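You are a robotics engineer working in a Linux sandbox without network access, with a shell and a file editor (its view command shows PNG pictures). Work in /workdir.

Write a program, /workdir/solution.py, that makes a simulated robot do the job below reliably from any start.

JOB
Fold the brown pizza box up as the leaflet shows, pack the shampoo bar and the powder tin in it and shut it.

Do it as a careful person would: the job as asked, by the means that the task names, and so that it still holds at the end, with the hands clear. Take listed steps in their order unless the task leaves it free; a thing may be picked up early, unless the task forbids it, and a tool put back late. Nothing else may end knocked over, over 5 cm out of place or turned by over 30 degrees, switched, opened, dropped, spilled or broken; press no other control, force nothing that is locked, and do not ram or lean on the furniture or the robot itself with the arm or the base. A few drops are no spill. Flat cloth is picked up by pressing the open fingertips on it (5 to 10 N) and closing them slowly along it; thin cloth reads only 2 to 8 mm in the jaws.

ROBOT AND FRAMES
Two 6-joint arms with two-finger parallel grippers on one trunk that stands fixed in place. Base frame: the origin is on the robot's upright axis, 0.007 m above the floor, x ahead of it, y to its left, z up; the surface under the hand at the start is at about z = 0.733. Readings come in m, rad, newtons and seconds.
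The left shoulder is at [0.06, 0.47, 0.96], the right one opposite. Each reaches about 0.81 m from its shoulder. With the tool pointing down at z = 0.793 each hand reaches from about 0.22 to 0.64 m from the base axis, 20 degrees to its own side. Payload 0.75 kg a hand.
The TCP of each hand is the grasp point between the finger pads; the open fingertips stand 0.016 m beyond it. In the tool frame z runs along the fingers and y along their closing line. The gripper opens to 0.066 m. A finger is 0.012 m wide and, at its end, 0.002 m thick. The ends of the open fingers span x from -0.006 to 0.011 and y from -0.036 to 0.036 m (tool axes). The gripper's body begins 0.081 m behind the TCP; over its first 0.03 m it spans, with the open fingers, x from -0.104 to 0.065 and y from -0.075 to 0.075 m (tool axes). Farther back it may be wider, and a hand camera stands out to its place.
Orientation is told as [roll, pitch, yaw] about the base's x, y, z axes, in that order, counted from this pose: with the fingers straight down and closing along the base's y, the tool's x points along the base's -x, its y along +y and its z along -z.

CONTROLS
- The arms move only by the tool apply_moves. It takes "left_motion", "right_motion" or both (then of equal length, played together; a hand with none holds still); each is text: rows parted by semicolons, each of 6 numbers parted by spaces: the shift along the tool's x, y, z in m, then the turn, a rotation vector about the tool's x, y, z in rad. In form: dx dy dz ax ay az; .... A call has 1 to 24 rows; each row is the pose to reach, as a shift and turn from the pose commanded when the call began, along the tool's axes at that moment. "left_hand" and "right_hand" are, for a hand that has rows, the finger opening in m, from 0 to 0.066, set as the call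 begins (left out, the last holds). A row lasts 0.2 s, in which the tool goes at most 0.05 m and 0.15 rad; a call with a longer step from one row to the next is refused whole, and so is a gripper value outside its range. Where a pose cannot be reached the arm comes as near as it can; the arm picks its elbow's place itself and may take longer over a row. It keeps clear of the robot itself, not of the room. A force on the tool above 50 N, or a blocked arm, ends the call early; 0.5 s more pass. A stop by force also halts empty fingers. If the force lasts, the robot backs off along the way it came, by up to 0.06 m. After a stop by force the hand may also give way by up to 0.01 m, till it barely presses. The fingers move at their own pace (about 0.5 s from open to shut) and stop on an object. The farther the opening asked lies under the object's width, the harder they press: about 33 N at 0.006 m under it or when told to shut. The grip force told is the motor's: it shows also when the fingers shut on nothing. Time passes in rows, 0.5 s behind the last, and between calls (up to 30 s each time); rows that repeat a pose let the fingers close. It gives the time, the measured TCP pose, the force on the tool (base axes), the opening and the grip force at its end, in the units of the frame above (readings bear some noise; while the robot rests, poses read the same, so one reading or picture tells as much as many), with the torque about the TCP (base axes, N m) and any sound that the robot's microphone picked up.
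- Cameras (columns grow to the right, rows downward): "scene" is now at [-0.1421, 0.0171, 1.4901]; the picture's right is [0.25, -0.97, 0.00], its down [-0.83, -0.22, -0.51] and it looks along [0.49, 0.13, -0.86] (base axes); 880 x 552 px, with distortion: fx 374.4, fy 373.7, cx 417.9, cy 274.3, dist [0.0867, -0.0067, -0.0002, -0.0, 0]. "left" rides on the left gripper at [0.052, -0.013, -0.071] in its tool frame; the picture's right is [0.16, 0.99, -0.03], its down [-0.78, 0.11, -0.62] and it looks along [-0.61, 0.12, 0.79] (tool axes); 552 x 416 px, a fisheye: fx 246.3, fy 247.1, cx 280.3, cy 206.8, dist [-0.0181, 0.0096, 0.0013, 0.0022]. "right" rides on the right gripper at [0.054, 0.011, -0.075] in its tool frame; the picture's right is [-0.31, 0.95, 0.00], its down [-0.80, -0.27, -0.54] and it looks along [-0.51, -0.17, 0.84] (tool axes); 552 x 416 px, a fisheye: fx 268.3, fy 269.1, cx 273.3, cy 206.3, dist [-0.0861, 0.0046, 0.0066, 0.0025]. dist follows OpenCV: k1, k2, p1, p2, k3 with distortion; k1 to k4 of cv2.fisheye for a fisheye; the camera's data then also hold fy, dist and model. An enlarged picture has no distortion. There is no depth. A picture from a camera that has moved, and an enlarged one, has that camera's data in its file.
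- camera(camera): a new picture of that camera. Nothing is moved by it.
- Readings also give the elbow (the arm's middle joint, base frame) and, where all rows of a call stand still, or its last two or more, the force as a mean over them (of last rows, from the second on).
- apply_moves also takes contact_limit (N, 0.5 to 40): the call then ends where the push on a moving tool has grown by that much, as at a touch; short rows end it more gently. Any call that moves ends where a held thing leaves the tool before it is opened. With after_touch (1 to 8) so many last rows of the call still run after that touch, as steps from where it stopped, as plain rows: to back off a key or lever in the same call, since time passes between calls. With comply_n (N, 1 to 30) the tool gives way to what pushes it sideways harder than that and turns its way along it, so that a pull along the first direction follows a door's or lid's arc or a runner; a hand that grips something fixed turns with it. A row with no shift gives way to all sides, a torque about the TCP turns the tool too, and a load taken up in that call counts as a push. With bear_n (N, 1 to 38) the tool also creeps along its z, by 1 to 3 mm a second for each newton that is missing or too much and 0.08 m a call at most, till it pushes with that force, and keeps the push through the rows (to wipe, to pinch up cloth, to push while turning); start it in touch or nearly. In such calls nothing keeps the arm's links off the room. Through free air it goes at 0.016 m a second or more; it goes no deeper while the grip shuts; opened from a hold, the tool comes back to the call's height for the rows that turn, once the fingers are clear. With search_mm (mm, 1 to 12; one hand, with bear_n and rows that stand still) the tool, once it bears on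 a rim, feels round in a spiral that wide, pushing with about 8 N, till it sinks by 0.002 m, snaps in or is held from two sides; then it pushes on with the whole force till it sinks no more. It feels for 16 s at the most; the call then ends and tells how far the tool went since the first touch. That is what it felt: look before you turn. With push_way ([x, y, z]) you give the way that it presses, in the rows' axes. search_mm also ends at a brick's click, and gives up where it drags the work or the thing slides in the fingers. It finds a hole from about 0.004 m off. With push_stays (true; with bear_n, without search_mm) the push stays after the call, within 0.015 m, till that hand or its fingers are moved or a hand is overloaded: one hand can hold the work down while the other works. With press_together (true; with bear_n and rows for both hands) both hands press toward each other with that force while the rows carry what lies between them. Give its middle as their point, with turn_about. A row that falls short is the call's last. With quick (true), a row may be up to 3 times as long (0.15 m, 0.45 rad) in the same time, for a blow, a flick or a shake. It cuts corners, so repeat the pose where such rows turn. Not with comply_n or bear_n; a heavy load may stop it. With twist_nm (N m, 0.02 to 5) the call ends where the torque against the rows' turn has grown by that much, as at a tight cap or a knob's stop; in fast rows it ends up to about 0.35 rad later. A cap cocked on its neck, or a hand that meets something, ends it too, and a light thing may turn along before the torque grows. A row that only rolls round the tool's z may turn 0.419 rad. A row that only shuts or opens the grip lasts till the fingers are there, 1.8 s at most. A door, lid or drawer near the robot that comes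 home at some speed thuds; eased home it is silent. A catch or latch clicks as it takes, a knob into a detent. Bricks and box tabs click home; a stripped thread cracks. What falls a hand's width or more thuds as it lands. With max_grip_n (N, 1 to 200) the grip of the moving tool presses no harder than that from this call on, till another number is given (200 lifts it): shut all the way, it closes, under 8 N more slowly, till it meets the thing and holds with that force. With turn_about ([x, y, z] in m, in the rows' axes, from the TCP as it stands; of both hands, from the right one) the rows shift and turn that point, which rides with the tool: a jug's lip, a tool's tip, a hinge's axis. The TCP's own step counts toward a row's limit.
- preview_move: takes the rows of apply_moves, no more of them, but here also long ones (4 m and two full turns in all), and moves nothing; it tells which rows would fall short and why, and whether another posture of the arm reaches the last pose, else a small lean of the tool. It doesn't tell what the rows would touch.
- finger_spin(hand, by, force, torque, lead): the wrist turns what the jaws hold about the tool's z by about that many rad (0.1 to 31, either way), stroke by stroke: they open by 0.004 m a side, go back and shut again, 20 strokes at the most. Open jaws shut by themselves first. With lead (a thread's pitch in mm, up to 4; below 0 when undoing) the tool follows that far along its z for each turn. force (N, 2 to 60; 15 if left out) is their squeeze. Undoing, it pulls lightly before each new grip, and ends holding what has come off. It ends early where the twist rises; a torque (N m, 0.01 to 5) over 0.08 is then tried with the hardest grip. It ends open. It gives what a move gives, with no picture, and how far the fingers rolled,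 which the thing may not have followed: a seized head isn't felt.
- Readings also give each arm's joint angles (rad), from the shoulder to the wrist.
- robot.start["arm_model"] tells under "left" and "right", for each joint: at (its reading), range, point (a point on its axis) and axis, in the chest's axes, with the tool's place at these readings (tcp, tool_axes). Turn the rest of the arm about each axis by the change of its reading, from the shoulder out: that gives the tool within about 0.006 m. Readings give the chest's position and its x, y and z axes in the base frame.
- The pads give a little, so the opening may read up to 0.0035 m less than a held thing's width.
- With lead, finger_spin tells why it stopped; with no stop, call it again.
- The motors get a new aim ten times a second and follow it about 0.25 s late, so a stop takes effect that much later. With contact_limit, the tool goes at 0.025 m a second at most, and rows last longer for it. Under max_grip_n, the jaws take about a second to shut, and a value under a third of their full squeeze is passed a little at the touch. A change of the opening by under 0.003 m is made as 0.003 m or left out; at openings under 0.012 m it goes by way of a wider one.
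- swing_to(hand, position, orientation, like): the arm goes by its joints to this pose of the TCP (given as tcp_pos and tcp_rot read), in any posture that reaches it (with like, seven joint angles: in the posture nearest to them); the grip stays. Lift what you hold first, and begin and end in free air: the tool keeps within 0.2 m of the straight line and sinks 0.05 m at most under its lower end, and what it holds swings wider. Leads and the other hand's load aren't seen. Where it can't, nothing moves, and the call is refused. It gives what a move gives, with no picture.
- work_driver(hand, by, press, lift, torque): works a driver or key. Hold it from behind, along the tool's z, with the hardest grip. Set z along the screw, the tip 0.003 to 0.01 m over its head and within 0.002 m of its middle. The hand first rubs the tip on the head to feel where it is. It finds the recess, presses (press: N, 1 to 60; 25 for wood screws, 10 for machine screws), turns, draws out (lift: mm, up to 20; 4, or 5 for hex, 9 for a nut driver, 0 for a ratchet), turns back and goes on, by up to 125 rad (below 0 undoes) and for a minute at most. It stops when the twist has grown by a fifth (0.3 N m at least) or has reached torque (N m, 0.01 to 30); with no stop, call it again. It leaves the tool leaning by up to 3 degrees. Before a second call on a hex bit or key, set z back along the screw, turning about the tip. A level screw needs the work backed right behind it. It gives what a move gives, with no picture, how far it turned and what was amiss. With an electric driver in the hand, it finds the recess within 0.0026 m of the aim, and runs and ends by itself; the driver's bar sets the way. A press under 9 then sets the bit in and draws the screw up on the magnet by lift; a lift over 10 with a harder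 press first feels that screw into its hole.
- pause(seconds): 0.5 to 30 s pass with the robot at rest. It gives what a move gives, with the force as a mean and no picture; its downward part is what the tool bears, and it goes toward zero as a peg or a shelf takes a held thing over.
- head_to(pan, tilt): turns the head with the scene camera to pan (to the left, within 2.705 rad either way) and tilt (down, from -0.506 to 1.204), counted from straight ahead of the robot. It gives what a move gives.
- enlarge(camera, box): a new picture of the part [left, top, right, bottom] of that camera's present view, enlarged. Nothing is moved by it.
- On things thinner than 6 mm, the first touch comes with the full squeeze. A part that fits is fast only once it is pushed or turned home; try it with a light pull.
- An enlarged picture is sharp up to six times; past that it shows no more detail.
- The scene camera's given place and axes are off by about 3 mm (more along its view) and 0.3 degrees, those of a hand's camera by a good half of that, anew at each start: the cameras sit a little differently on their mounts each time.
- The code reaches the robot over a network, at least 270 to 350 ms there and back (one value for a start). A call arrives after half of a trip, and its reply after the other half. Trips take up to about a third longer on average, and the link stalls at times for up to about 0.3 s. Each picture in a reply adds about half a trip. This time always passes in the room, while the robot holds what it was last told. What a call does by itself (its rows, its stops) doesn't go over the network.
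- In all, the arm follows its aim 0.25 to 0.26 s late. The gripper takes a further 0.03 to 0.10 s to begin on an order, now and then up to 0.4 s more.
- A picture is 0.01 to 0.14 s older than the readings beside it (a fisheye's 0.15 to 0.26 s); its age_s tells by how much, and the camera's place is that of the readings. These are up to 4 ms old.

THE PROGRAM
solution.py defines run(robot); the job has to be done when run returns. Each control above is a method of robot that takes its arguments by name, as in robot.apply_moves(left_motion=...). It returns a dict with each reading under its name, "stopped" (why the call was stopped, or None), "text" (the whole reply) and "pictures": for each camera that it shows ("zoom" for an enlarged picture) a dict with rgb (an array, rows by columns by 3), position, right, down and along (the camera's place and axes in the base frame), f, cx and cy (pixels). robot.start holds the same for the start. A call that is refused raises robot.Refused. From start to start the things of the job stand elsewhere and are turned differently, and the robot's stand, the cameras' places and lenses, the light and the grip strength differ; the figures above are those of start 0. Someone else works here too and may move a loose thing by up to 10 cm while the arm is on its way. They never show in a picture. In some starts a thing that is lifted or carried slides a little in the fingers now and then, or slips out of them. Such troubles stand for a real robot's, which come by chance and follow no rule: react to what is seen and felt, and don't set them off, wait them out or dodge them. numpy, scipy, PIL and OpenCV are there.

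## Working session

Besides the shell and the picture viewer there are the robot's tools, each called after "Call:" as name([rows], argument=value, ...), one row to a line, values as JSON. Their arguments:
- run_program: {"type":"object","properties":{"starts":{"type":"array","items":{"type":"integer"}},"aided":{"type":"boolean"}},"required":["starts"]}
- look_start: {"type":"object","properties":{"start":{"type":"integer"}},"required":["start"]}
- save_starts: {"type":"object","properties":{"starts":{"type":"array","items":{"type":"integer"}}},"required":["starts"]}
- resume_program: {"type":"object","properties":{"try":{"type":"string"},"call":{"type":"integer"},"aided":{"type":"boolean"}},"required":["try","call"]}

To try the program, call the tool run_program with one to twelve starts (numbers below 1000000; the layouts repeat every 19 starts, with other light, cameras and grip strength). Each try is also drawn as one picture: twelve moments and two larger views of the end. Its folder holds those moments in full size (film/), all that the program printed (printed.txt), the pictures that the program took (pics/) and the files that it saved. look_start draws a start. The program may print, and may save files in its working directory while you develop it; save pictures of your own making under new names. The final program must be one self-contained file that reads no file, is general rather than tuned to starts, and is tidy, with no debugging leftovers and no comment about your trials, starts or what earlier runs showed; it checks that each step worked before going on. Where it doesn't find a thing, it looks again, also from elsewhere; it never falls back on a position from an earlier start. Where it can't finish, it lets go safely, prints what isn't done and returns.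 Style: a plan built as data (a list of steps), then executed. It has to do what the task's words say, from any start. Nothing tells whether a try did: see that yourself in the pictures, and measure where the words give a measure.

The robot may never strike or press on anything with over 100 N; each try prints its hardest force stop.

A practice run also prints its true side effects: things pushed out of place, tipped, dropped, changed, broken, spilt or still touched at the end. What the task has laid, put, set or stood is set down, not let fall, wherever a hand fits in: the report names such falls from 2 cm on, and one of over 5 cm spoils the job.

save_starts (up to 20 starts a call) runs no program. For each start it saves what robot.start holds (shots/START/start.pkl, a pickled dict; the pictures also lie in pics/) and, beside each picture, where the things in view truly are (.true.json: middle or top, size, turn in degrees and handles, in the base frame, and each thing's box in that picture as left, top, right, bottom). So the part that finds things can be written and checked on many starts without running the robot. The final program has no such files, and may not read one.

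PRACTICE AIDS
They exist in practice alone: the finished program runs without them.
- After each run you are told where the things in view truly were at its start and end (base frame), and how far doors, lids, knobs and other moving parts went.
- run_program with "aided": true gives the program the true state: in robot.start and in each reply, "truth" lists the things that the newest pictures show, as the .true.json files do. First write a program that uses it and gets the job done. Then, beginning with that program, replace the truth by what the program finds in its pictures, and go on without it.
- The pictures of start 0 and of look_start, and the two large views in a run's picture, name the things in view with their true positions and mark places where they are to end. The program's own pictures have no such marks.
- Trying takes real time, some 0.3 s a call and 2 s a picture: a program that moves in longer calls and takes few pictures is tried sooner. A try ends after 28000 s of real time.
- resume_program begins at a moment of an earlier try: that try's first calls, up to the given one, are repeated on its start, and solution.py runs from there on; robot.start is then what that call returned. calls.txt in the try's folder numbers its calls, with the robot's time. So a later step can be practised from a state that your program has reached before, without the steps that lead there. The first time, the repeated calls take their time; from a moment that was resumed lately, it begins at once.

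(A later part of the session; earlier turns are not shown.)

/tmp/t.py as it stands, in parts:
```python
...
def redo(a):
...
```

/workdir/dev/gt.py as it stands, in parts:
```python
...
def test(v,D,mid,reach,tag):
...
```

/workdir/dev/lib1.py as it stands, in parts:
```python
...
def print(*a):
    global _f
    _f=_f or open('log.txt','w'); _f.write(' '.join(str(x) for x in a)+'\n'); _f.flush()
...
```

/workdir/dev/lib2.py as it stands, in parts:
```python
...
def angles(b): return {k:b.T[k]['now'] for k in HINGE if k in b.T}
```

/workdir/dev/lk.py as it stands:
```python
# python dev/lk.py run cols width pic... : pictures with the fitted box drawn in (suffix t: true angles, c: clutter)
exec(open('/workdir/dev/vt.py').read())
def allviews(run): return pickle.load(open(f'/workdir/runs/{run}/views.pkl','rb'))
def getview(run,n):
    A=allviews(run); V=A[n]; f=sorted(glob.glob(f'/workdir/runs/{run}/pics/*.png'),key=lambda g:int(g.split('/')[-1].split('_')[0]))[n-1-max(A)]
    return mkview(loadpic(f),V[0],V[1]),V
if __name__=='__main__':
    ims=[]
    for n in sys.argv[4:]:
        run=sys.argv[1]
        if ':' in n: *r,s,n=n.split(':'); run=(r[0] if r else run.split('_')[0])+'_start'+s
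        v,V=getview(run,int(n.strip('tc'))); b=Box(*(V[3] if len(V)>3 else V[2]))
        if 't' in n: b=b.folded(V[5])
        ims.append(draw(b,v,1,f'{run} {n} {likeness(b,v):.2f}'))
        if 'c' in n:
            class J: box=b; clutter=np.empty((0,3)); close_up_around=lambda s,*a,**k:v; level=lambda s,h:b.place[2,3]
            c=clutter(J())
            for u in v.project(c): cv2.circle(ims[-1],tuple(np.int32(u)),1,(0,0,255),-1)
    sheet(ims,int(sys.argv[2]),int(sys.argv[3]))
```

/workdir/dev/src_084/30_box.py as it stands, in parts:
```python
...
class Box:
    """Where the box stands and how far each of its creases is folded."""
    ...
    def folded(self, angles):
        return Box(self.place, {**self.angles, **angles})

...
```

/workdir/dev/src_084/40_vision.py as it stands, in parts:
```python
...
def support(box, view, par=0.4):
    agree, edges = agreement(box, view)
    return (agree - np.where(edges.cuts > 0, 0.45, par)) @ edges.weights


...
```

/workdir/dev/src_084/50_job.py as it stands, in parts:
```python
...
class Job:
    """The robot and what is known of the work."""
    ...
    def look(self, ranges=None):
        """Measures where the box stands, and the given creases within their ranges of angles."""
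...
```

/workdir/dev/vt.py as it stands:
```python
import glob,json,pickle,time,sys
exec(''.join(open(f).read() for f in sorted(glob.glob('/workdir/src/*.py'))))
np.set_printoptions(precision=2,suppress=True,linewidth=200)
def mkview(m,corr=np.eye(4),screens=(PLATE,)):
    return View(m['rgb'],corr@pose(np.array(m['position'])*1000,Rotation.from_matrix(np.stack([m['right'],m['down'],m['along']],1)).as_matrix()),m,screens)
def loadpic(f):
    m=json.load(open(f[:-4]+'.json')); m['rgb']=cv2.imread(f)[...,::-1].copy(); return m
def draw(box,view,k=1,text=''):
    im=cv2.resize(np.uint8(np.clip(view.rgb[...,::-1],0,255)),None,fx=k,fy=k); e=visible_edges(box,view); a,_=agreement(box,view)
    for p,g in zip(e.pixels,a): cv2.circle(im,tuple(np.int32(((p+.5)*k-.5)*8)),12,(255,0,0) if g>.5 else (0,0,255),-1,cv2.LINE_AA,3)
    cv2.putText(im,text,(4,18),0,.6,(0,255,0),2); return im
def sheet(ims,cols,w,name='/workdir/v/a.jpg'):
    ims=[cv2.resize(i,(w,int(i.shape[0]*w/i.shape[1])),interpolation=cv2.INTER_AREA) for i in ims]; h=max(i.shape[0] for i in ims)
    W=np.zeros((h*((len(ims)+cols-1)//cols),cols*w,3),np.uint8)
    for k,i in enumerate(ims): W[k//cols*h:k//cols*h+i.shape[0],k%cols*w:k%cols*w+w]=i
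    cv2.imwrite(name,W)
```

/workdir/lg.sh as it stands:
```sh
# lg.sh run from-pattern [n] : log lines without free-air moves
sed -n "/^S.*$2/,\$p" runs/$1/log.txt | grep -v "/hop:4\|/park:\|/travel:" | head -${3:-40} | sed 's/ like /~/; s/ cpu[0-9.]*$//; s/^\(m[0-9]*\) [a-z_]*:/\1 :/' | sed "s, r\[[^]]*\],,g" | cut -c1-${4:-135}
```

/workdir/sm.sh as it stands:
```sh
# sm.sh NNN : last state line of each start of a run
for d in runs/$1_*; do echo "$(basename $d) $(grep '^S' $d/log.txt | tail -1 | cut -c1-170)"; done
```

```bash
cd /workdir; sh sm.sh 084 | sed 's/S[0-9]* t[0-9]* end | \[[^]]*\] [-0-9.]* //; s/ cpu.*//'; sh lg.sh 084_start15 "roll and lock" 150 150 | grep -v "hop\|unpin\|take_wall\|leave_wall" | head -62
```

```text
084_start1 top=91 fs=90 ns=90 ffe=90 nfe=90 fbe=89 nbe=89 fw=89 roll=90 bw=88 lid=94 fwi=97 nwi=92 flap=86
084_start11 top=95 fs=90 ns=90 ffe=90 nfe=-61 fbe=89 nbe=89 fw=89 roll=90 bw=88 lid=94 fwi=91 nwi=92 flap=85
084_start12 top=95 fs=90 ns=90 ffe=90 nfe=90 fbe=89 nbe=89 fw=90 roll=90 bw=88 lid=94 fwi=95 nwi=92 flap=85
084_start15 top=82 fs=89 ns=89 ffe=90 nfe=90 fbe=80 nbe=80 fw=90 roll=90 nwi=1
084_start19 top=93 fs=90 ns=90 ffe=90 nfe=90 fbe=89 nbe=89 fw=89 roll=90 bw=88 lid=95 fwi=95 nwi=93 flap=85
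084_start24 top=94 fs=90 ns=90 ffe=90 nfe=90 fbe=89 nbe=89 fw=89 roll=90 bw=88 lid=94 fwi=92 nwi=93 flap=85
084_start29 top=93 fs=90 ns=90 ffe=90 nfe=90 fbe=89 nbe=89 fw=89 roll=90 bw=88 lid=95 fwi=88 nwi=91 flap=85
084_start32 top=95 fs=90 ns=90 ffe=90 nfe=90 fbe=89 nbe=89 fw=89 roll=90 bw=88 lid=95 fwi=93 nwi=92 flap=85
084_start36 top=95 fs=90 ns=90 ffe=90 nfe=90 fbe=89 nbe=89 fw=90 roll=90 bw=88 lid=95 fwi=92 nwi=94 flap=84
084_start37 top=95 fs=90 ns=90 ffe=90 nfe=90 fbe=89 nbe=89 fw=89 roll=90 bw=88 lid=95 fwi=88 nwi=92 flap=85
084_start8 top=94 fs=90 ns=90 ffe=90 nfe=90 fbe=85 nbe=85 fw=89 roll=90 bw=33 fwi=94 nwi=94 flap=59
084_start9 top=94 fs=90 ns=90 ffe=90 nfe=90 fbe=89 nbe=89 fw=89 roll=90 bw=88 lid=95 fwi=89 nwi=92 flap=85
S377 t728 roll and lock the front wall | [ 377. -184.  733.] -179.0 top=1 fs=80 ns=81 ffe=80 nfe=79 fbe=81 nbe=80 fw=41 roll=1
m378 :3/take_side:3 r [-87.3 -11 70 ] e[1.2 2 2 ] w49.6 F[2 0 3]
m379 :3/take_side:3 r [-88.6 -11 68.4] e[-0.1 2 0.4] w49.6 F[-3 -4 2]
L380 pic80 err[-5.3  5.3  0.3] ~0.92
m381 :3/take_side:3 r [-89.9 -12.3 13.9] e[-1.4 0.7 0.9] w49.6 F[-1 -1 4]
m382 :3/take_side:3 r [-81.4 -13.5 13.6] e[0.1 -0.5 0.6] w1.9 F[-5 -3 2] ns=90 nfe=86 fw=39
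m383 :3/bring_to_goal:1 r [-79.8 -11.6 13.8] e[0.9 -2 0.8] w1.9 F[-3 -4 4] box[379 -182 733 -178]
m384 :4 r [-79.6 -14.5 13.6] e[1.9 -1.5 0.6] w1.9 F[2 -1 10]
L385 pic81 err[-5.3  5.6  0.5] fw 35/39~0.87
m386 :7/turn_over:17 l [-55.9 184.3 113.7] e[-0.9 1.3 -1.3] w0.0 F[0 0 2]
m387 :7/turn_over:17 l [-56.9 184 114.8] e[-1.9 1 -0.2] w0.0 F[-3 6 1]
m388 :7/turn_over:18 l [-55.3 181.6 52.3] e[-0.3 -1.4 0.1] w0.0 F[0 2 1]
m389 :7/turn_over:19 l [-51.9 68.1 83.5] e[3.1 1.6 -2.6] w0.0 F[-2 11 3] fs=78 ffe=91 nfe=90 fw=91 roll=8 top=9
m390 :7/turn_over:20 l [-51.3 47.5 72.2] e[3.7 1.5 -3.6] w0.0 F[-3 16 3] ffe=96 nfe=94 roll=24 top=36
m391 :7/turn_over:21 l [-51.3 39.9 59.3] e[3.7 -3.9 3.5] w0.0 F[-1 1 8] fs=83 ffe=102 nfe=90 roll=38 top=63
m392 :7/turn_over:21 l [-51.1 44.3 50.4] e[3.9 0.5 -1.5] w0.0 F[-1 3 6] fs=88 ffe=94 fw=83 roll=49 top=87
m393 :7/turn_over:25 r [-83.8 -11.8 13.9] e[0.3 -0.6 0.9] w44.0 F[-1 -2 -4]
m394 :7/turn_over:25 r [-84.3 -11.4 82 ] e[-0.3 -0.2 2 ] w44.0 F[-2 -1 -4]
m395 :7/turn_over:26 r [85.3 -15.5 63.8] e[-3.2 -2.5 -4.2] w50.0 F[-5 -2 2]
m396 :7/turn_over:26 r [86.5 -11.7 64.4] e[-2 1.3 -3.6] w50.0 F[-7 -3 2]
L397 pic82 err[-5.5  5.8  0.5] ~0.88
m398 :7/turn_over:26 r [86.7 -12.4 13.4] e[-1.8 0.6 0.4] w50.0 F[-4 -2 3]
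m399 :7/turn_over:26 r [83.3 -11.6 15 ] e[1.8 1.4 2 ] w1.9 F[8 4 0] ffe=89 box[382 -181 734 -178]
m400 :7/turn_over:27 r [82.5 -13 13.3] e[1 -0 0.3] w1.9 F[2 1 4] fs=90
m401 :7/turn_over:28 l [-51.3 46.2 60 ] e[3.7 0.6 -3.1] w0.0 F[4 -10 -2] ns=86 fw=82 roll=41 top=77
m402 :7/turn_over:29 l [-51 44.4 53.5] e[4 0.6 -2.3] w0.0 F[-2 8 5] ns=88 roll=47 top=86
m403 :7/turn_over:29 l [-51.3 42.8 46.3] e[3.7 -1 0.5] w0.0 F[0 0 9] ns=90 fw=84 roll=53 top=94
L408 pic83 err[-5.3  5.9  0.1] ~0.94
m409 :15 r [43.7 72.3 77.5] e[-1.3 1.3 -2.5] w53.6 F[-9 -11 0] top=94
m410 :16 r [46.1 72.3 42 ] e[1.1 1.3 0 ] w53.6 F[1 2 2] top=94
m411 :17 r [46.9 69.7 39.2] e[1.9 7.7 6.2] w33.3 F[10 12 0] fw=86 roll=59 top=90 box[382 -178 733 -178]
m412 :18 r [47 68.4 34.9] e[2 5.4 8.9] w32.9 F[7 8 3] fw=88 roll=63 top=97
m413 :19 l [-52.3 56.5 66.7] e[-0.3 -1.5 -5.3] w0.0 F[5 -11 -3] top=97
m414 :20 l [-52.7 58.2 44.1] e[-0.7 0.2 -2.9] w0.0 F[-3 7 3] top=97
m415 :22 l [-53.7 58 41.3] e[-1.7 0 -5.7] w0.0 F[3 -9 15] roll=66 top=98
m416 :23 r [48.4 70.6 19.7] e[3.4 4.6 8.7] w25.9 F[5 6 4] roll=78 top=97 box[380 -179 733 -179]
m417 :24 r [48.3 71.1 19.6] e[3.3 2.1 8.6] w22.6 F[-8 -6 13] top=96
m418 :25 l [-53.8 58.4 41.6] e[-1.8 0.4 -5.4] w0.0 F[2 -3 2] top=96
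m419 :26 r [48 75 19.6] e[3 2 6.6] w8.5 F[-8 -7 7] roll=90 top=74
m420 :29 r [48.4 74.9 16.3] e[3.4 1.9 4.3] w9.2 F[6 7 9] top=81 HEARD click, click
m421 :30 l [-54.8 59.9 42.7] e[-2.8 1.9 -4.3] w0.0 F[0 2 25] top=88 box[378 -179 735 -180]
m424 :34 l [-54.5 62.1 41.6] e[-2.5 4.1 -5.4] w0.0 F[-2 6 28] top=94 box[378 -179 737 180]
m427 :36/clear_view:4 l [-56.6 54.5 224.1] e[-4.6 -3.5 -5.9] w0.0 F[-1 -1 -4] top=95
m428 :36/clear_view:5 l [-48.4 676.6 280 ] e[2.2 -3.8 -7.4] w0.0 F[-4 0 -3] top=95
m429 :36/clear_view:4 r [46.5 70.3 226.4] e[1.5 -2.7 -3.6] w44.0 F[-11 -10 -4] top=95
m430 :36/clear_view:5 r [-86.8 -319.3 286.8] e[0.8 -0.4 -0.6] w44.0 F[6 -1 2] top=95*fs*ffe*nfe*fw*roll
L431 pic84 err[-5.4  6.  -0.2] fw 77/89 roll 69/90~0.78
m432 :3/take_side:3 r [-85.7 -14.6 70 ] e[2.8 -1.6 2 ] w50.3 F[0 0 3]
m433 :3/take_side:3 r [-87.6 -15 68 ] e[0.9 -2 0 ] w50.3 F[-3 -5 1]
L434 pic85 err[-5.4  6.  -0.1] ~0.69
m435 :3/take_side:3 r [-87.6 -13.5 12.3] e[0.9 -0.5 -0.7] w50.3 F[-1 -2 4]
m436 :3/take_side:3 r [-81.3 -13.7 13.3] e[0.2 -0.7 0.3] w1.9 F[-5 -3 2]
m437 :3/bring_to_goal:1 r [-80 -18.1 12.9] e[1.4 -0.7 -0.1] w1.9 F[-4 -2 3] box[379 -180 734 -178]
m438 :4 r [-80.5 -14.3 12.4] e[1 -1.3 -0.6] w1.9 F[0 1 4]
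L439 pic86 err[-5.4  5.6  0.2] fw 90/89~0.90
m440 :7/catch_fold:7 l [-56.9 99.4 99.3] e[-1.9 -1.4 -0.4] w43.7 F[0 -1 3]
m441 :7/catch_fold:7 l [-57.7 99.6 97.8] e[-2.7 -1.2 -2 ] w43.7 F[-4 6 3]
m442 :7/catch_fold:8 l [-51.7 69.5 52.7] e[3.3 2.2 -0.2] w43.7 F[-2 4 0]
m443 :7/catch_fold:9 l [-57 69.7 23.7] e[-2 10.2 -18.8] w33.7 F[-4 7 4]
L448 pic87 err[-5.6  5.7  0.2] ~0.92
m449 :15 r [46.7 71.1 78.1] e[1.7 0.1 -1.9] w54.0 F[-7 -8 1] top=95
m450 :16 r [48.2 70.9 42.9] e[3.2 -0.1 0.9] w54.0 F[2 2 2] top=95
```

```bash
cd /workdir && grep "^S" runs/084_start11/log.txt | sed -n 6,11p | cut -c1-150; sh lg.sh 084_start11 "fold the near front" 50 150 | grep -v "hold_blank\|let_go" | head -22; grep -h "^S.*fold the far front" runs/084_*/log.txt | sed 's/.*top=0//'; grep -A40 "^S.*fold the near front" runs/084_start36/log.txt | grep "nfe" | cut -c1-170 | head -12
```

```text
S216 t423 crease the near side | [ 403. -178.  750.] -175.0 top=0 fs=79 ns=66 ffe=-5 fbe=-5 nbe=1
S252 t480 fold the far front ear in | [ 393. -189.  750.] -173.0 top=0 fs=79 ns=81 ffe=-5 nfe=-31 fbe=-5 nbe=-31
S285 t550 fold the far back ear in | [ 365. -189.  751.] -177.0 top=1 fs=79 ns=81 ffe=80 nfe=-30 fbe=-5 nbe=-31 fw=-1
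S299 t580 fold the near front ear in | [ 365. -189.  750.] -177.0 top=-0 fs=80 ns=81 ffe=80 nfe=-30 fbe=81 nbe=-31
S328 t636 fold the near back ear in | [ 364. -188.  751.] -177.0 top=1 fs=80 ns=77 ffe=80 nfe=-31 fbe=81 nbe=-25 fw=-2
S348 t686 raise the front wall | [ 367. -188.  750.] -176.0 top=-0 fs=80 ns=82 ffe=80 nfe=-30 fbe=81 nbe=80
S299 t580 fold the near front ear in | [ 365. -189.  750.] -177.0 top=-0 fs=80 ns=81 ffe=80 nfe=-30 fbe=81 nbe=-31
L300 pic66 err[1.2 4.3 0.3] ~0.90
L306 pic67 err[1.9 4.4 0.4] ~0.89
m312 :16/hop:5 r [-76 110.6 61.6] e[3.3 -4.6 -2.4] w44.1 F[-2 -6 1]
L313 pic68 err[1.1 4.9 0.5] ~0.90
m314 :19 r [-77.6 119.2 31.6] e[1.7 4 3.6] w44.1 F[1 0 6]
m315 :20/grip_card:2 r [-79.2 116.6 27 ] e[0.1 1.4 -1 ] w0.0 F[0 0 1]
m316 :19/ease_off:2 r [-80.2 115.7 29.9] e[-0.9 0.5 -1.1] w0.0 F[1 1 -5]
m317 :19/open_wide:1 r [-76.6 116.1 32.9] e[2.7 0.8 1.9] w65.7 F[2 1 -3] ns=67 nbe=-25 fw=-9 roll=4 top=3 box[364 -188 757 -177]
m318 :19/draw_back:1 r [-79.2 101.7 106.3] e[1 1.9 2.7] w65.9 F[0 0 -4] ns=77 fw=-3 roll=1 top=1 box[364 -188 752 -177]
m319 :19/rise:1 r [-80.5 99.5 200.7] e[-0.4 -0.4 0.7] w65.9 F[-1 0 -4]
m320 :19/unwind:8 r [-85.7 -305.7 267.8] e[-0.4 3.5 -5.8] w65.9 F[-4 1 -3]
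m321 :19/settle:4 r [-84.8 -304.8 268.6] e[0.6 4.5 -5 ] w65.9 F[-4 0 -4]
m322 :19/ease_off:2 l [27.3 162.9 6.1] e[-0.6 -2.6 0.1] w56.1 F[1 -1 -5]
m323 :19/open_wide:1 l [28.2 163.1 6.8] e[0.2 -2.4 0.8] w65.9 F[1 -1 -3]
m324 :19/draw_back:1 l [31.3 194.9 71.2] e[3.4 -1.4 0.8] w65.9 F[5 -6 -4]
m325 :19/rise:1 l [30.2 196.8 200.6] e[2.2 0.5 0.6] w65.9 F[-1 0 -4]
m326 :19/unwind:8 l [-22.7 688.7 272.1] e[1.6 -0.1 -1.5] w65.9 F[-1 -2 -3]
m327 :19/settle:4 l [-22.2 688.4 268.5] e[2 -0.4 -5.1] w65.9 F[-3 0 -3]
L328 pic69 err[1.5 4.5 0.5] nfe 73/-31~0.82
S328 t636 fold the near back ear in | [ 364. -188.  751.] -177.0 top=1 fs=80 ns=77 ffe=80 nfe=-31 fbe=81 nbe=-25 fw=-2
L329 pic70 err[1.5 4.5 0.5] ~0.82
 fs=81 ns=82 ffe=-9 nfe=-9 fbe=-9 nbe=-9
 fs=79 ns=81 ffe=-5 nfe=-31 fbe=-5 nbe=-31
 fs=76 ns=84 ffe=-5 nfe=-32 fbe=-5 nbe=-32
 fs=82 ns=81 ffe=-11 nfe=-13 fbe=-11 nbe=-13
S276 t525 fold the far front ear in | [ 418. -179.  735.] 172.0 top=-0 fs=79 ns=81 ffe=-1 nfe=-6 fbe=-1 nbe=-6
 fs=79 ns=82 nfe=-18 nbe=-18
S284 t552 fold the far front ear in | [ 402. -181.  748.] -176.0 top=-0 fs=79 ns=82 ffe=-8 nfe=-18 fbe=-8 nbe=-18
 fs=78 ns=80 ffe=-6 nfe=-9 fbe=-6 nbe=-9
S282 t519 fold the far front ear in | [ 419. -212.  737.] -176.0 top=-0 fs=78 ns=80 ffe=-1 nfe=-12 fbe=-1 nbe=-12
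 fs=76 ns=83 ffe=-5 nfe=-32 fbe=-5 nbe=-32
S254 t505 fold the far front ear in | [ 416. -147.  743.] 177.0 top=-0 fs=80 ns=80 ffe=-5 nfe=-7 fbe=-5 nbe=-7
 fs=81 ns=80 ffe=-9 nfe=-12 fbe=-9 nbe=-12
S329 t618 fold the near front ear in | [ 377. -216.  737.] -176.0 top=-0 fs=80 ns=80 ffe=80 nfe=-12 fbe=81 nbe=-12
m346 fold_ear:21 r [-59.9 32.7 27.6] e[3.8 -2.6 -0.4] r[-0.6 0.4 0.5] w2.7 F[-4 -8 2] nfe=150
m347 fold_ear:22 r [-36.4 71.8 28.3] e[3.2 0 0.3] r[-0.2 0 -0.2] w2.2 F[3 5 -6] nfe=92
m348 fold_ear:23 r [-35.9 73.8 30 ] e[3.6 1.9 2 ] r[0.3 0 -0 ] w30.2 F[3 6 -4] ns=80 nfe=79
L350 pic73 err[-9.2 -0.  -0.6] nfe 65/79 like 0.82 cpu0.9
m359 fold_ear:20/grip_card:2 r [-43.4 92.4 27.1] e[0.2 1.1 -0.9] r[0 -0.4 -0.1] w2.7 F[0 -1 3] nfe=66
m360 fold_ear:21 r [-61.2 33.3 27.1] e[2.5 -2 -0.9] r[-0.5 0.1 0.5] w2.9 F[-3 -5 2] ns=84 nfe=151 fw=6 box[376 -215 748 -176]
m361 fold_ear:22 r [-37.2 71.5 27.4] e[2.3 -0.3 -0.6] r[-0 -0 -0.5] w2.3 F[2 6 -4] ns=82 nfe=92 fw=-2 box[376 -215 740 -176]
m362 fold_ear:23 r [-36.9 71.3 27.9] e[2.7 -0.5 -0.1] r[-0.1 0 -0.1] w30.2 F[2 4 -4] nfe=83 box[376 -216 737 -176]
L364 pic76 err[-9.2 -0.1 -0.6] nfe 100/83 like 0.96 cpu0.5
S364 t690 fold the near back ear in | [ 376. -216.  737.] -176.0 top=0 fs=80 ns=80 ffe=80 nfe=83 fbe=81 nbe=-12 fw=-1
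```

```bash
cd /workdir && sed -n '/^def visible_edges/,$p' src/40_vision.py
```

```text
def visible_edges(box, view):
    """The outline points at which a brown face ends against a dark cut or the background.

    Where a cut shows against other card, `cuts` tells how many pixels wide it is.
    """
    frames = box.stack()
    eyes = np.einsum('pji,pj->pi', frames[:, :3, :3], view.eye - frames[:, :3, 3])
    sight = unit(eyes[EDGE_PANEL] - EDGE_POINT)
    flat = EDGE_POINT + np.sign(sight) * Z * CARD / 2
    points = box.edge_points(slice(None), np.array([
        flat, flat + 1.5 * EDGE_NORMAL, flat + np.cross(Z, EDGE_NORMAL), flat * (1, 1, -1)]))
    in_front, behind = box.first_hit(view.eye, np.vstack(points[:2])).reshape(2, -1)
    cut_shows = EDGE_IS_CUT & (np.sum(sight * EDGE_NORMAL, axis=1) > 0.25)
    chosen = np.flatnonzero((cut_shows | np.isinf(behind)) & (in_front > 0.998)
                            & (np.abs(sight[:, 2]) > 0.08))
    chosen = chosen[view.shows(points[0, chosen])]
    pixels, beyond, along, across = view.project(points[:, chosen])
    normals = unit(along - pixels) @ [[0, 1], [-1, 0]]
    outward = np.where(cut_shows[chosen, None], across, beyond) - pixels
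    widths = np.sum(outward * normals, axis=1)
    slant = np.sum(sight * np.cross(Z, EDGE_NORMAL), axis=1)[chosen]
    return Edges(chosen, flat[chosen], pixels, normals * np.sign(widths[:, None]),
                 np.sqrt(1 - slant ** 2), np.abs(widths) * np.isfinite(behind[chosen]))


def brown_drop(view, edges, offsets, span=1.2):
    """How much the brown falls off outward, at some offsets (pixels) from each edge point."""
    normals = edges.normals[:, None]
    pixels = (edges.pixels[:, None] + np.asarray(offsets)[:, None] * normals
              + np.multiply.outer((-3, -1, 1, 3), normals @ [[0, 1], [-1, 0]]))
    inside, outside = sample(view.brown, np.array([pixels - span * normals, pixels + span * normals]))
    return np.mean(inside - outside, axis=0)


def agreement(box, view):
    """How well the picture bears out each visible edge point (0 to 1), and those points.

    A face in shade hardly stands out from its cut, but the card beyond the cut does.
    """
    edges = visible_edges(box, view)
    beyond = edges._replace(pixels=edges.pixels + edges.cuts[:, None] * edges.normals,
                            normals=-edges.normals * (edges.cuts[:, None] > 0))
    drops = np.hstack([brown_drop(view, side, (-1, 0, 1), span=2) for side in (edges, beyond)])
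    return np.clip(drops.max(axis=1) / np.where(edges.cuts > 0, 0.065, 0.1), 0, 1), edges


def support(box, view, par=0.4):
    agree, edges = agreement(box, view)
    return (agree - np.where(edges.cuts > 0, 0.45, par)) @ edges.weights


def cover(box, view):
    """By what area the card outweighs the background within the box's silhouette."""
    inside = np.zeros(view.card.shape, np.uint8)
    for frame, (_, _, outline) in zip(box.stack(), PANELS.values()):
        corners = np.vstack([np.insert(outline, 2, z, axis=1) for z in (-CARD / 2, CARD / 2)])
        cv2.fillPoly(inside, [cv2.convexHull(np.int32(view.project(carry(frame, corners)) + 0.5))], 1)
    grain = np.linalg.norm(box.place[:3, 3] - view.eye) / view.lens['f']
    return view.card[inside > 0].sum() * grain ** 2


def likeness(box, view):
    agree, edges = agreement(box, view)
    return agree @ edges.weights / (edges.weights.sum() + 3)


def pulled(box, view, edges, targets, freedoms, creases, slack):
    """The box, changed so that its edges pass through the target pixels."""
    def changed(numbers):
        motion = np.zeros(6)
        motion[list(freedoms)] = numbers[:len(freedoms)]
        angles = {name: box.angles[name] + by for name, by in zip(creases, numbers[len(freedoms):])}
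        return box.moved(box.place @ nudge(motion)).folded(angles)

    def misses(numbers):
        pixels = view.project(changed(numbers).edge_points(edges.chosen, edges.flat))
        return np.r_[np.sum((pixels - targets) * edges.normals, axis=1) * edges.weights,
                     0.03 * numbers]

    start = np.zeros(len(freedoms) + len(creases))
    return changed(least_squares(misses, start, loss='cauchy', f_scale=slack, max_nfev=15).x)


def fitted(box, view, freedoms=SLIDING, creases=(), reaches=(20, 12, 6, 3)):
    """Draws the box onto the nearby edges of a picture, in rounds of shrinking reach (pixels)."""
    for reach in reaches:
        edges = visible_edges(box, view)
        offsets = np.linspace(-reach, reach, 49)
        drop = brown_drop(view, edges, offsets) * (1 - 0.3 * (offsets / max(reach, 12)) ** 2)
        best = offsets[drop.argmax(axis=1)]
        found = (drop.max(axis=1) > 0.035) & (np.abs(best) < reach)
        edges = Edges(*(part[found] for part in edges))
        targets = edges.pixels + (best[found, None] + EDGE_BLEED) * edges.normals
        box = pulled(box, view, edges, targets, freedoms, creases, reach / 5)
    return box


def searched(box, view, turns, freedoms=SLIDING):
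    """Looks for the box all over a picture, turned by each of some angles."""
    slope = -np.dstack(np.gradient(blurred(view.brown, 2))[::-1])
    slope /= np.linalg.norm(slope, axis=2, keepdims=True) + 0.015
    margin = view.size // 2
    slope = np.pad(slope, [(margin[1],) * 2, (margin[0],) * 2, (0, 0)])
    trials = []
    for angle in turns:
        turned = box.moved(box.at((0, 0, 0), turn(angle * Z)))
        edges = visible_edges(turned, view)
        stencil = np.zeros((*view.brown.shape, 2), np.float32)
        stencil[tuple(np.int32(edges.pixels.round()).T[::-1])] = edges.normals
        _, score, _, spot = cv2.minMaxLoc(cv2.matchTemplate(slope, stencil, cv2.TM_CCORR))
        trials.append((score, turned, edges, spot - margin))
    _, turned, edges, shift = max(trials, key=lambda trial: trial[0])
    return pulled(turned, view, edges, edges.pixels + shift, freedoms, (), 1000)


def scanned(box, view, crease, low, high):
    """The box with one crease at the angle, within limits, that suits the picture best."""
    def merit(trial):
        surprise = min(abs(trial.angles[crease] - box.angles[crease]), 40)
        return support(trial, view, 0.7) + cover(trial, view) / 25 - surprise / 20

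    angles = np.arange(low, high + 1, 1 if crease in ('back wall', 'lid', 'roll') else 2)
    return max(box, *(box.folded({crease: angle}) for angle in angles), key=merit)
```

```bash
cd /workdir && python dev/lk.py 084_start11 2 700 69 36:73 15:84 15:85
```

```text
(no output)
```

View /workdir/v/a.jpg

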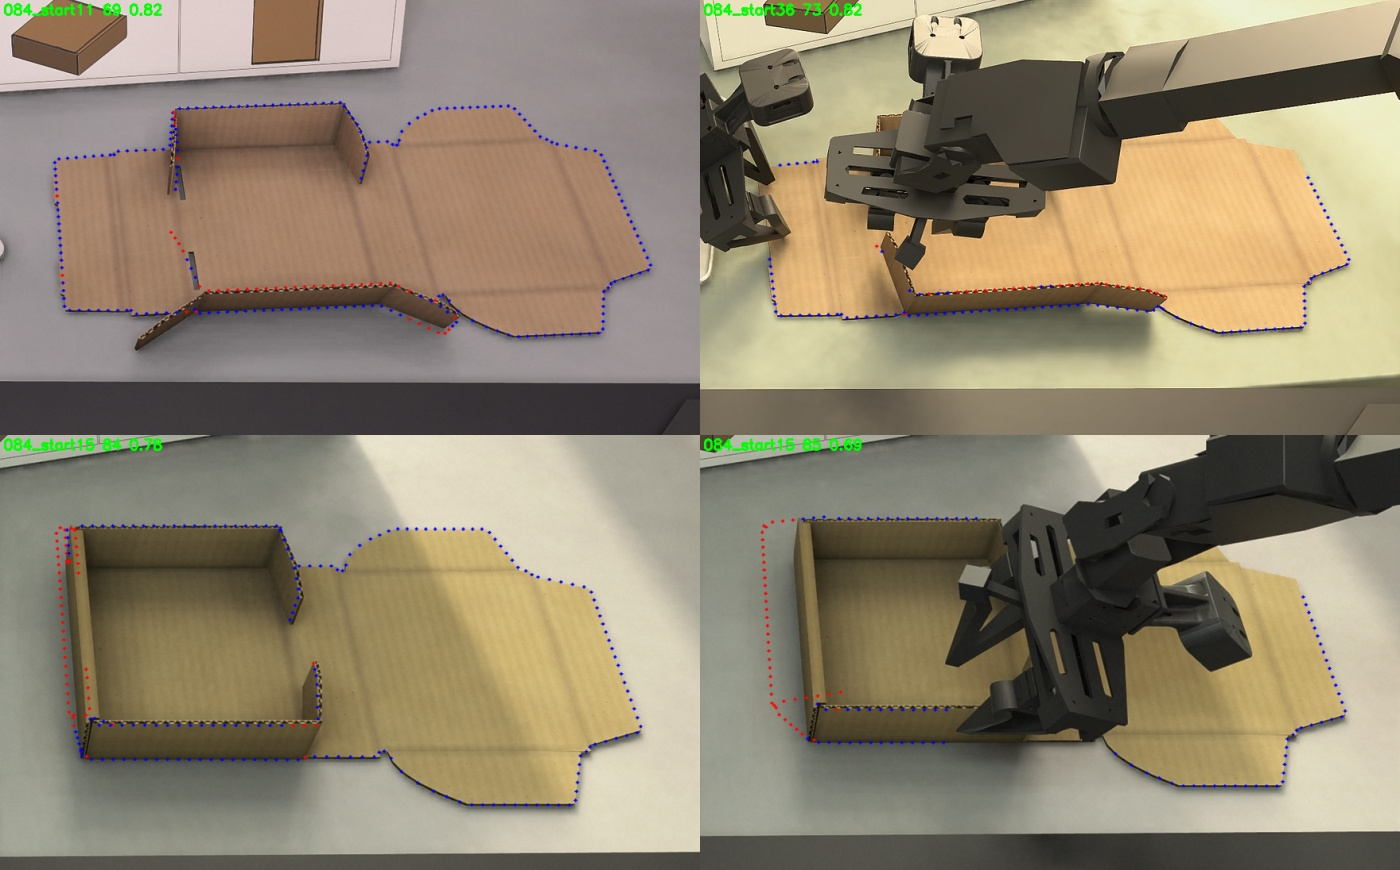

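```bash
cd /workdir && cat > dev/re.py <<'EOF'
# library: redo saved looks offline
__name__='x'; exec(open('/workdir/dev/lk.py').read())
def relook(v,box,ranges):
    class J: calibrated=True; box_view=lambda s:v; seek=lambda s,t:None
    j=J(); j.box=box
    try: return Job.look(j,ranges)
    except Trouble: return box.folded({k:999 for k in ranges})
def looks(runs,test):
    for r in runs:
        for d in sorted(glob.glob(f'/workdir/runs/{r}_start*')):
            run=d.split('/')[-1]
            for n,V in allviews(run).items():
                if len(V)>3 and test(V[4] or {},V): yield run,n,getview(run,n)[0],V
EOF
mv dev/re.py dev/redo.py; cat > /tmp/t1.py <<'EOF'
exec(open('/workdir/dev/redo.py').read())
last=None
for run,n,v,V in looks(sys.argv[1:],lambda R,V:len(R)==1 and 'ear' in list(R)[0]):
    ear=list(V[4])[0]; side=ear.split()[0]+' side'; b0=Box(*V[2])
    b=relook(v,b0,{side:(66,96),ear:(-45,115)})
    if run!=last: print('\n'+run[:3]+run[9:],end=' '); last=run
    print(f'| s{b0.angles[side]-V[5][side]:+.0f}>{b.angles[side]-V[5][side]:+.0f} e{V[5][ear]:.0f}:{V[3][1][ear]:.0f}>{b.angles[ear]:.0f}',end=' ')
EOF
cat > /tmp/t2.py <<'EOF'
exec(open('/workdir/dev/redo.py').read())
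for run,n,v,V in looks(sys.argv[1:],lambda R,V:'roll' in R and R['roll'][0]==50):
    b=Box(*V[3]); print(f"{run[:3]}:{run[9:]} {V[5]['front wall']:.0f}>{b.angles['front wall']:.0f} {support(b.folded({'front wall':90,'roll':90}),v)-support(b,v):+.0f}",end=' | ')
EOF
(python /tmp/t1.py 084 > /tmp/o1 &  python /tmp/t2.py 067 077 084 > /tmp/o2; wait); cat /tmp/o1; echo; cat /tmp/o2
```

```text
0841 | s-0>-0 e0:-0>-0 | s-17>-1 e17:16>16 | s-15>-1 e31:30>30 | s-9>-1 e39:38>38 | s+1>+1 e89:90>90 | s-1>+1 e69:70>70 | s+0>-2 e80:85>85 | s-3>-2 e81:81>80 | s+1>+1 e78:91>92 | s-0>+1 e80:79>78 | s-1>+0 e54:53>53 | s-1>+0 e92:94>94 
08411 | s-0>-1 e0:-0>-0 | s-17>-1 e16:15>15 | s-13>-1 e28:27>27 | s-23>-1 e50:49>49 | s+1>+1 e89:90>90 | s+2>+0 e66:66>66 | s-2>-2 e80:87>88 | s-3>-2 e81:80>80 | s+4>+1 e-31:73>-28 | s-0>+0 e80:79>79 | s+3>-0 e54:52>52 | s+4>-0 e92:93>93 
08412 | s-0>-0 e0:0>0 | s-16>-1 e16:16>16 | s-14>-1 e30:29>29 | s-7>-1 e36:35>35 | s+0>+1 e90:90>90 | s-4>+0 e72:72>72 | s-2>-1 e80:85>85 | s-2>-2 e81:80>80 | s-0>+0 e80:85>85 | s-0>+0 e81:80>80 | s-2>+0 e54:53>53 | s-2>+0 e92:93>93 
08415 | s-0>-1 e0:-0>-0 | s-18>-1 e17:17>17 | s-14>-1 e30:30>30 | s-17>-1 e47:46>46 | s+1>+0 e89:89>89 | s+6>+0 e62:62>62 | s-0>-2 e80:89>88 | s-3>-2 e81:82>83 | s+1>-0 e79:76>88 | s-1>+0 e80:82>81 
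08419 | s-0>-0 e0:0>0 | s-5>-1 e5:4>4 | s-13>-2 e17:16>16 | s-30>-3 e30:27>27 | s-3>-2 e29:27>27 | s-9>-3 e36:34>33 | s+1>+1 e89:90>90 | s-1>+0 e69:69>69 | s-0>-2 e79:89>88 | s-3>-2 e81:80>80 | s+3>+0 e80:97>100 | s+0>+1 e80:78>78 | s-2>-0 e54:53>53 | s-2>+0 e94:94>94 
08424 | s-1>-1 e1:-0>-0 | s-15>-1 e15:14>14 | s-11>-1 e26:24>24 | s-9>-1 e33:32>32 | s+1>+1 e89:90>90 | s-1>+0 e69:69>69 | s-0>-1 e80:88>89 | s-2>-2 e81:80>80 | s+2>-0 e79:92>96 | s-1>+0 e80:80>79 | s-2>+0 e54:51>51 | s-2>+0 e93:94>94 
08429 | s-0>-0 e0:0>0 | s-16>-1 e16:15>15 | s-13>-1 e28:27>27 | s-10>-1 e38:36>36 | s+1>+1 e89:90>90 | s-1>+1 e69:70>70 | s+1>-2 e79:86>88 | s-2>-1 e81:80>80 | s+1>+1 e80:85>89 | s+0>+1 e80:80>80 | s-1>+0 e53:52>52 | s-2>+0 e92:92>93 
08432 | s-1>-0 e1:0>0 | s+0>-1 e0:-0>-0 | s-8>-1 e8:7>7 | s-11>-1 e18:17>17 | s-11>-1 e28:27>27 | s-8>-1 e35:34>34 | s+1>+1 e89:90>90 | s-1>+0 e69:70>70 | s-0>-1 e79:87>88 | s-3>-2 e81:80>80 | s+2>-0 e78:90>95 | s-0>+1 e81:80>80 | s-2>+0 e54:52>52 | s-2>+0 e92:92>92 
08436 | s-0>-0 e0:0>0 | s-0>-1 e0:-0>-0 | s-17>-2 e16:15>15 | s-13>-1 e28:26>26 | s-20>-1 e47:46>46 | s+1>+0 e89:89>89 | s+6>-0 e62:62>62 | s-0>-2 e80:84>84 | s-3>-2 e81:81>81 | s+2>-3 e79:65>75 | s-0>-3 e83:100>104 | s-0>+1 e80:79>79 | s-2>-1 e54:58>54 | s-2>-0 e92:58>96 | s-2>-1 e95:107>96 
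08437 | s-1>-1 e1:0>0 | s-16>-1 e17:15>15 | s-11>-1 e27:25>25 | s-9>-1 e34:33>33 | s+0>+0 e90:90>90 | s-1>+0 e69:70>70 | s+1>-2 e78:89>88 | s-2>-2 e82:81>81 | s+1>+1 e80:85>85 | s-0>+1 e80:79>79 | s-2>+0 e54:52>52 | s-2>+0 e92:92>92 
0848 | s-0>-0 e0:0>-0 | s-16>-1 e16:16>16 | s-11>-1 e27:26>26 | s-8>-1 e34:34>34 | s+3>+1 e87:88>88 | s+6>+2 e62:64>64 | s-1>-2 e81:86>86 | s-3>-2 e81:80>80 | s+0>+0 e80:88>98 | s+0>+1 e81:80>80 | s-2>+0 e54:53>53 | s-2>+0 e94:95>95 
0849 | s-0>-0 e0:-0>-0 | s-15>-1 e15:14>14 | s-15>-1 e29:28>28 | s-11>-1 e40:39>39 | s+1>+1 e89:90>90 | s-1>+0 e69:70>70 | s-2>-2 e79:85>88 | s-2>-2 e81:80>80 | s+3>+0 e78:92>98 | s-0>+0 e81:80>79 | s-1>+0 e53:52>52 | s-2>+0 e94:94>94 
077:1 89>91 -13 | 077:1 89>91 -1 | 077:11 90>89 -0 | 077:12 89>90 +18 | 077:12 89>102 -8 | 077:16 89>90 -1 | 077:16 89>89 -1 | 077:2 89>89 -1 | 077:2 89>89 -3 | 077:3 89>88 +1 | 077:3 89>90 -2 | 077:4 89>89 -0 | 077:6 89>91 -2 | 077:6 89>89 -1 | 077:7 90>86 -11 | 077:7 89>87 +21 | 077:9 90>89 +3 | 084:1 89>85 -11 | 084:1 89>82 -11 | 084:11 89>89 +3 | 084:11 89>92 +7 | 084:12 89>86 -11 | 084:12 89>96 -13 | 084:15 89>77 +23 | 084:19 89>85 -12 | 084:19 89>89 -1 | 084:24 89>90 +2 | 084:24 89>88 +21 | 084:29 89>90 +2 | 084:29 89>88 +20 | 084:32 89>88 -3 | 084:32 89>86 -16 | 084:36 90>87 -11 | 084:36 89>90 -0 | 084:37 89>89 +0 | 084:37 89>89 -1 | 084:8 89>93 -12 | 084:8 89>88 +17 | 084:9 90>90 +2 | 084:9 89>88 -5 | 
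```

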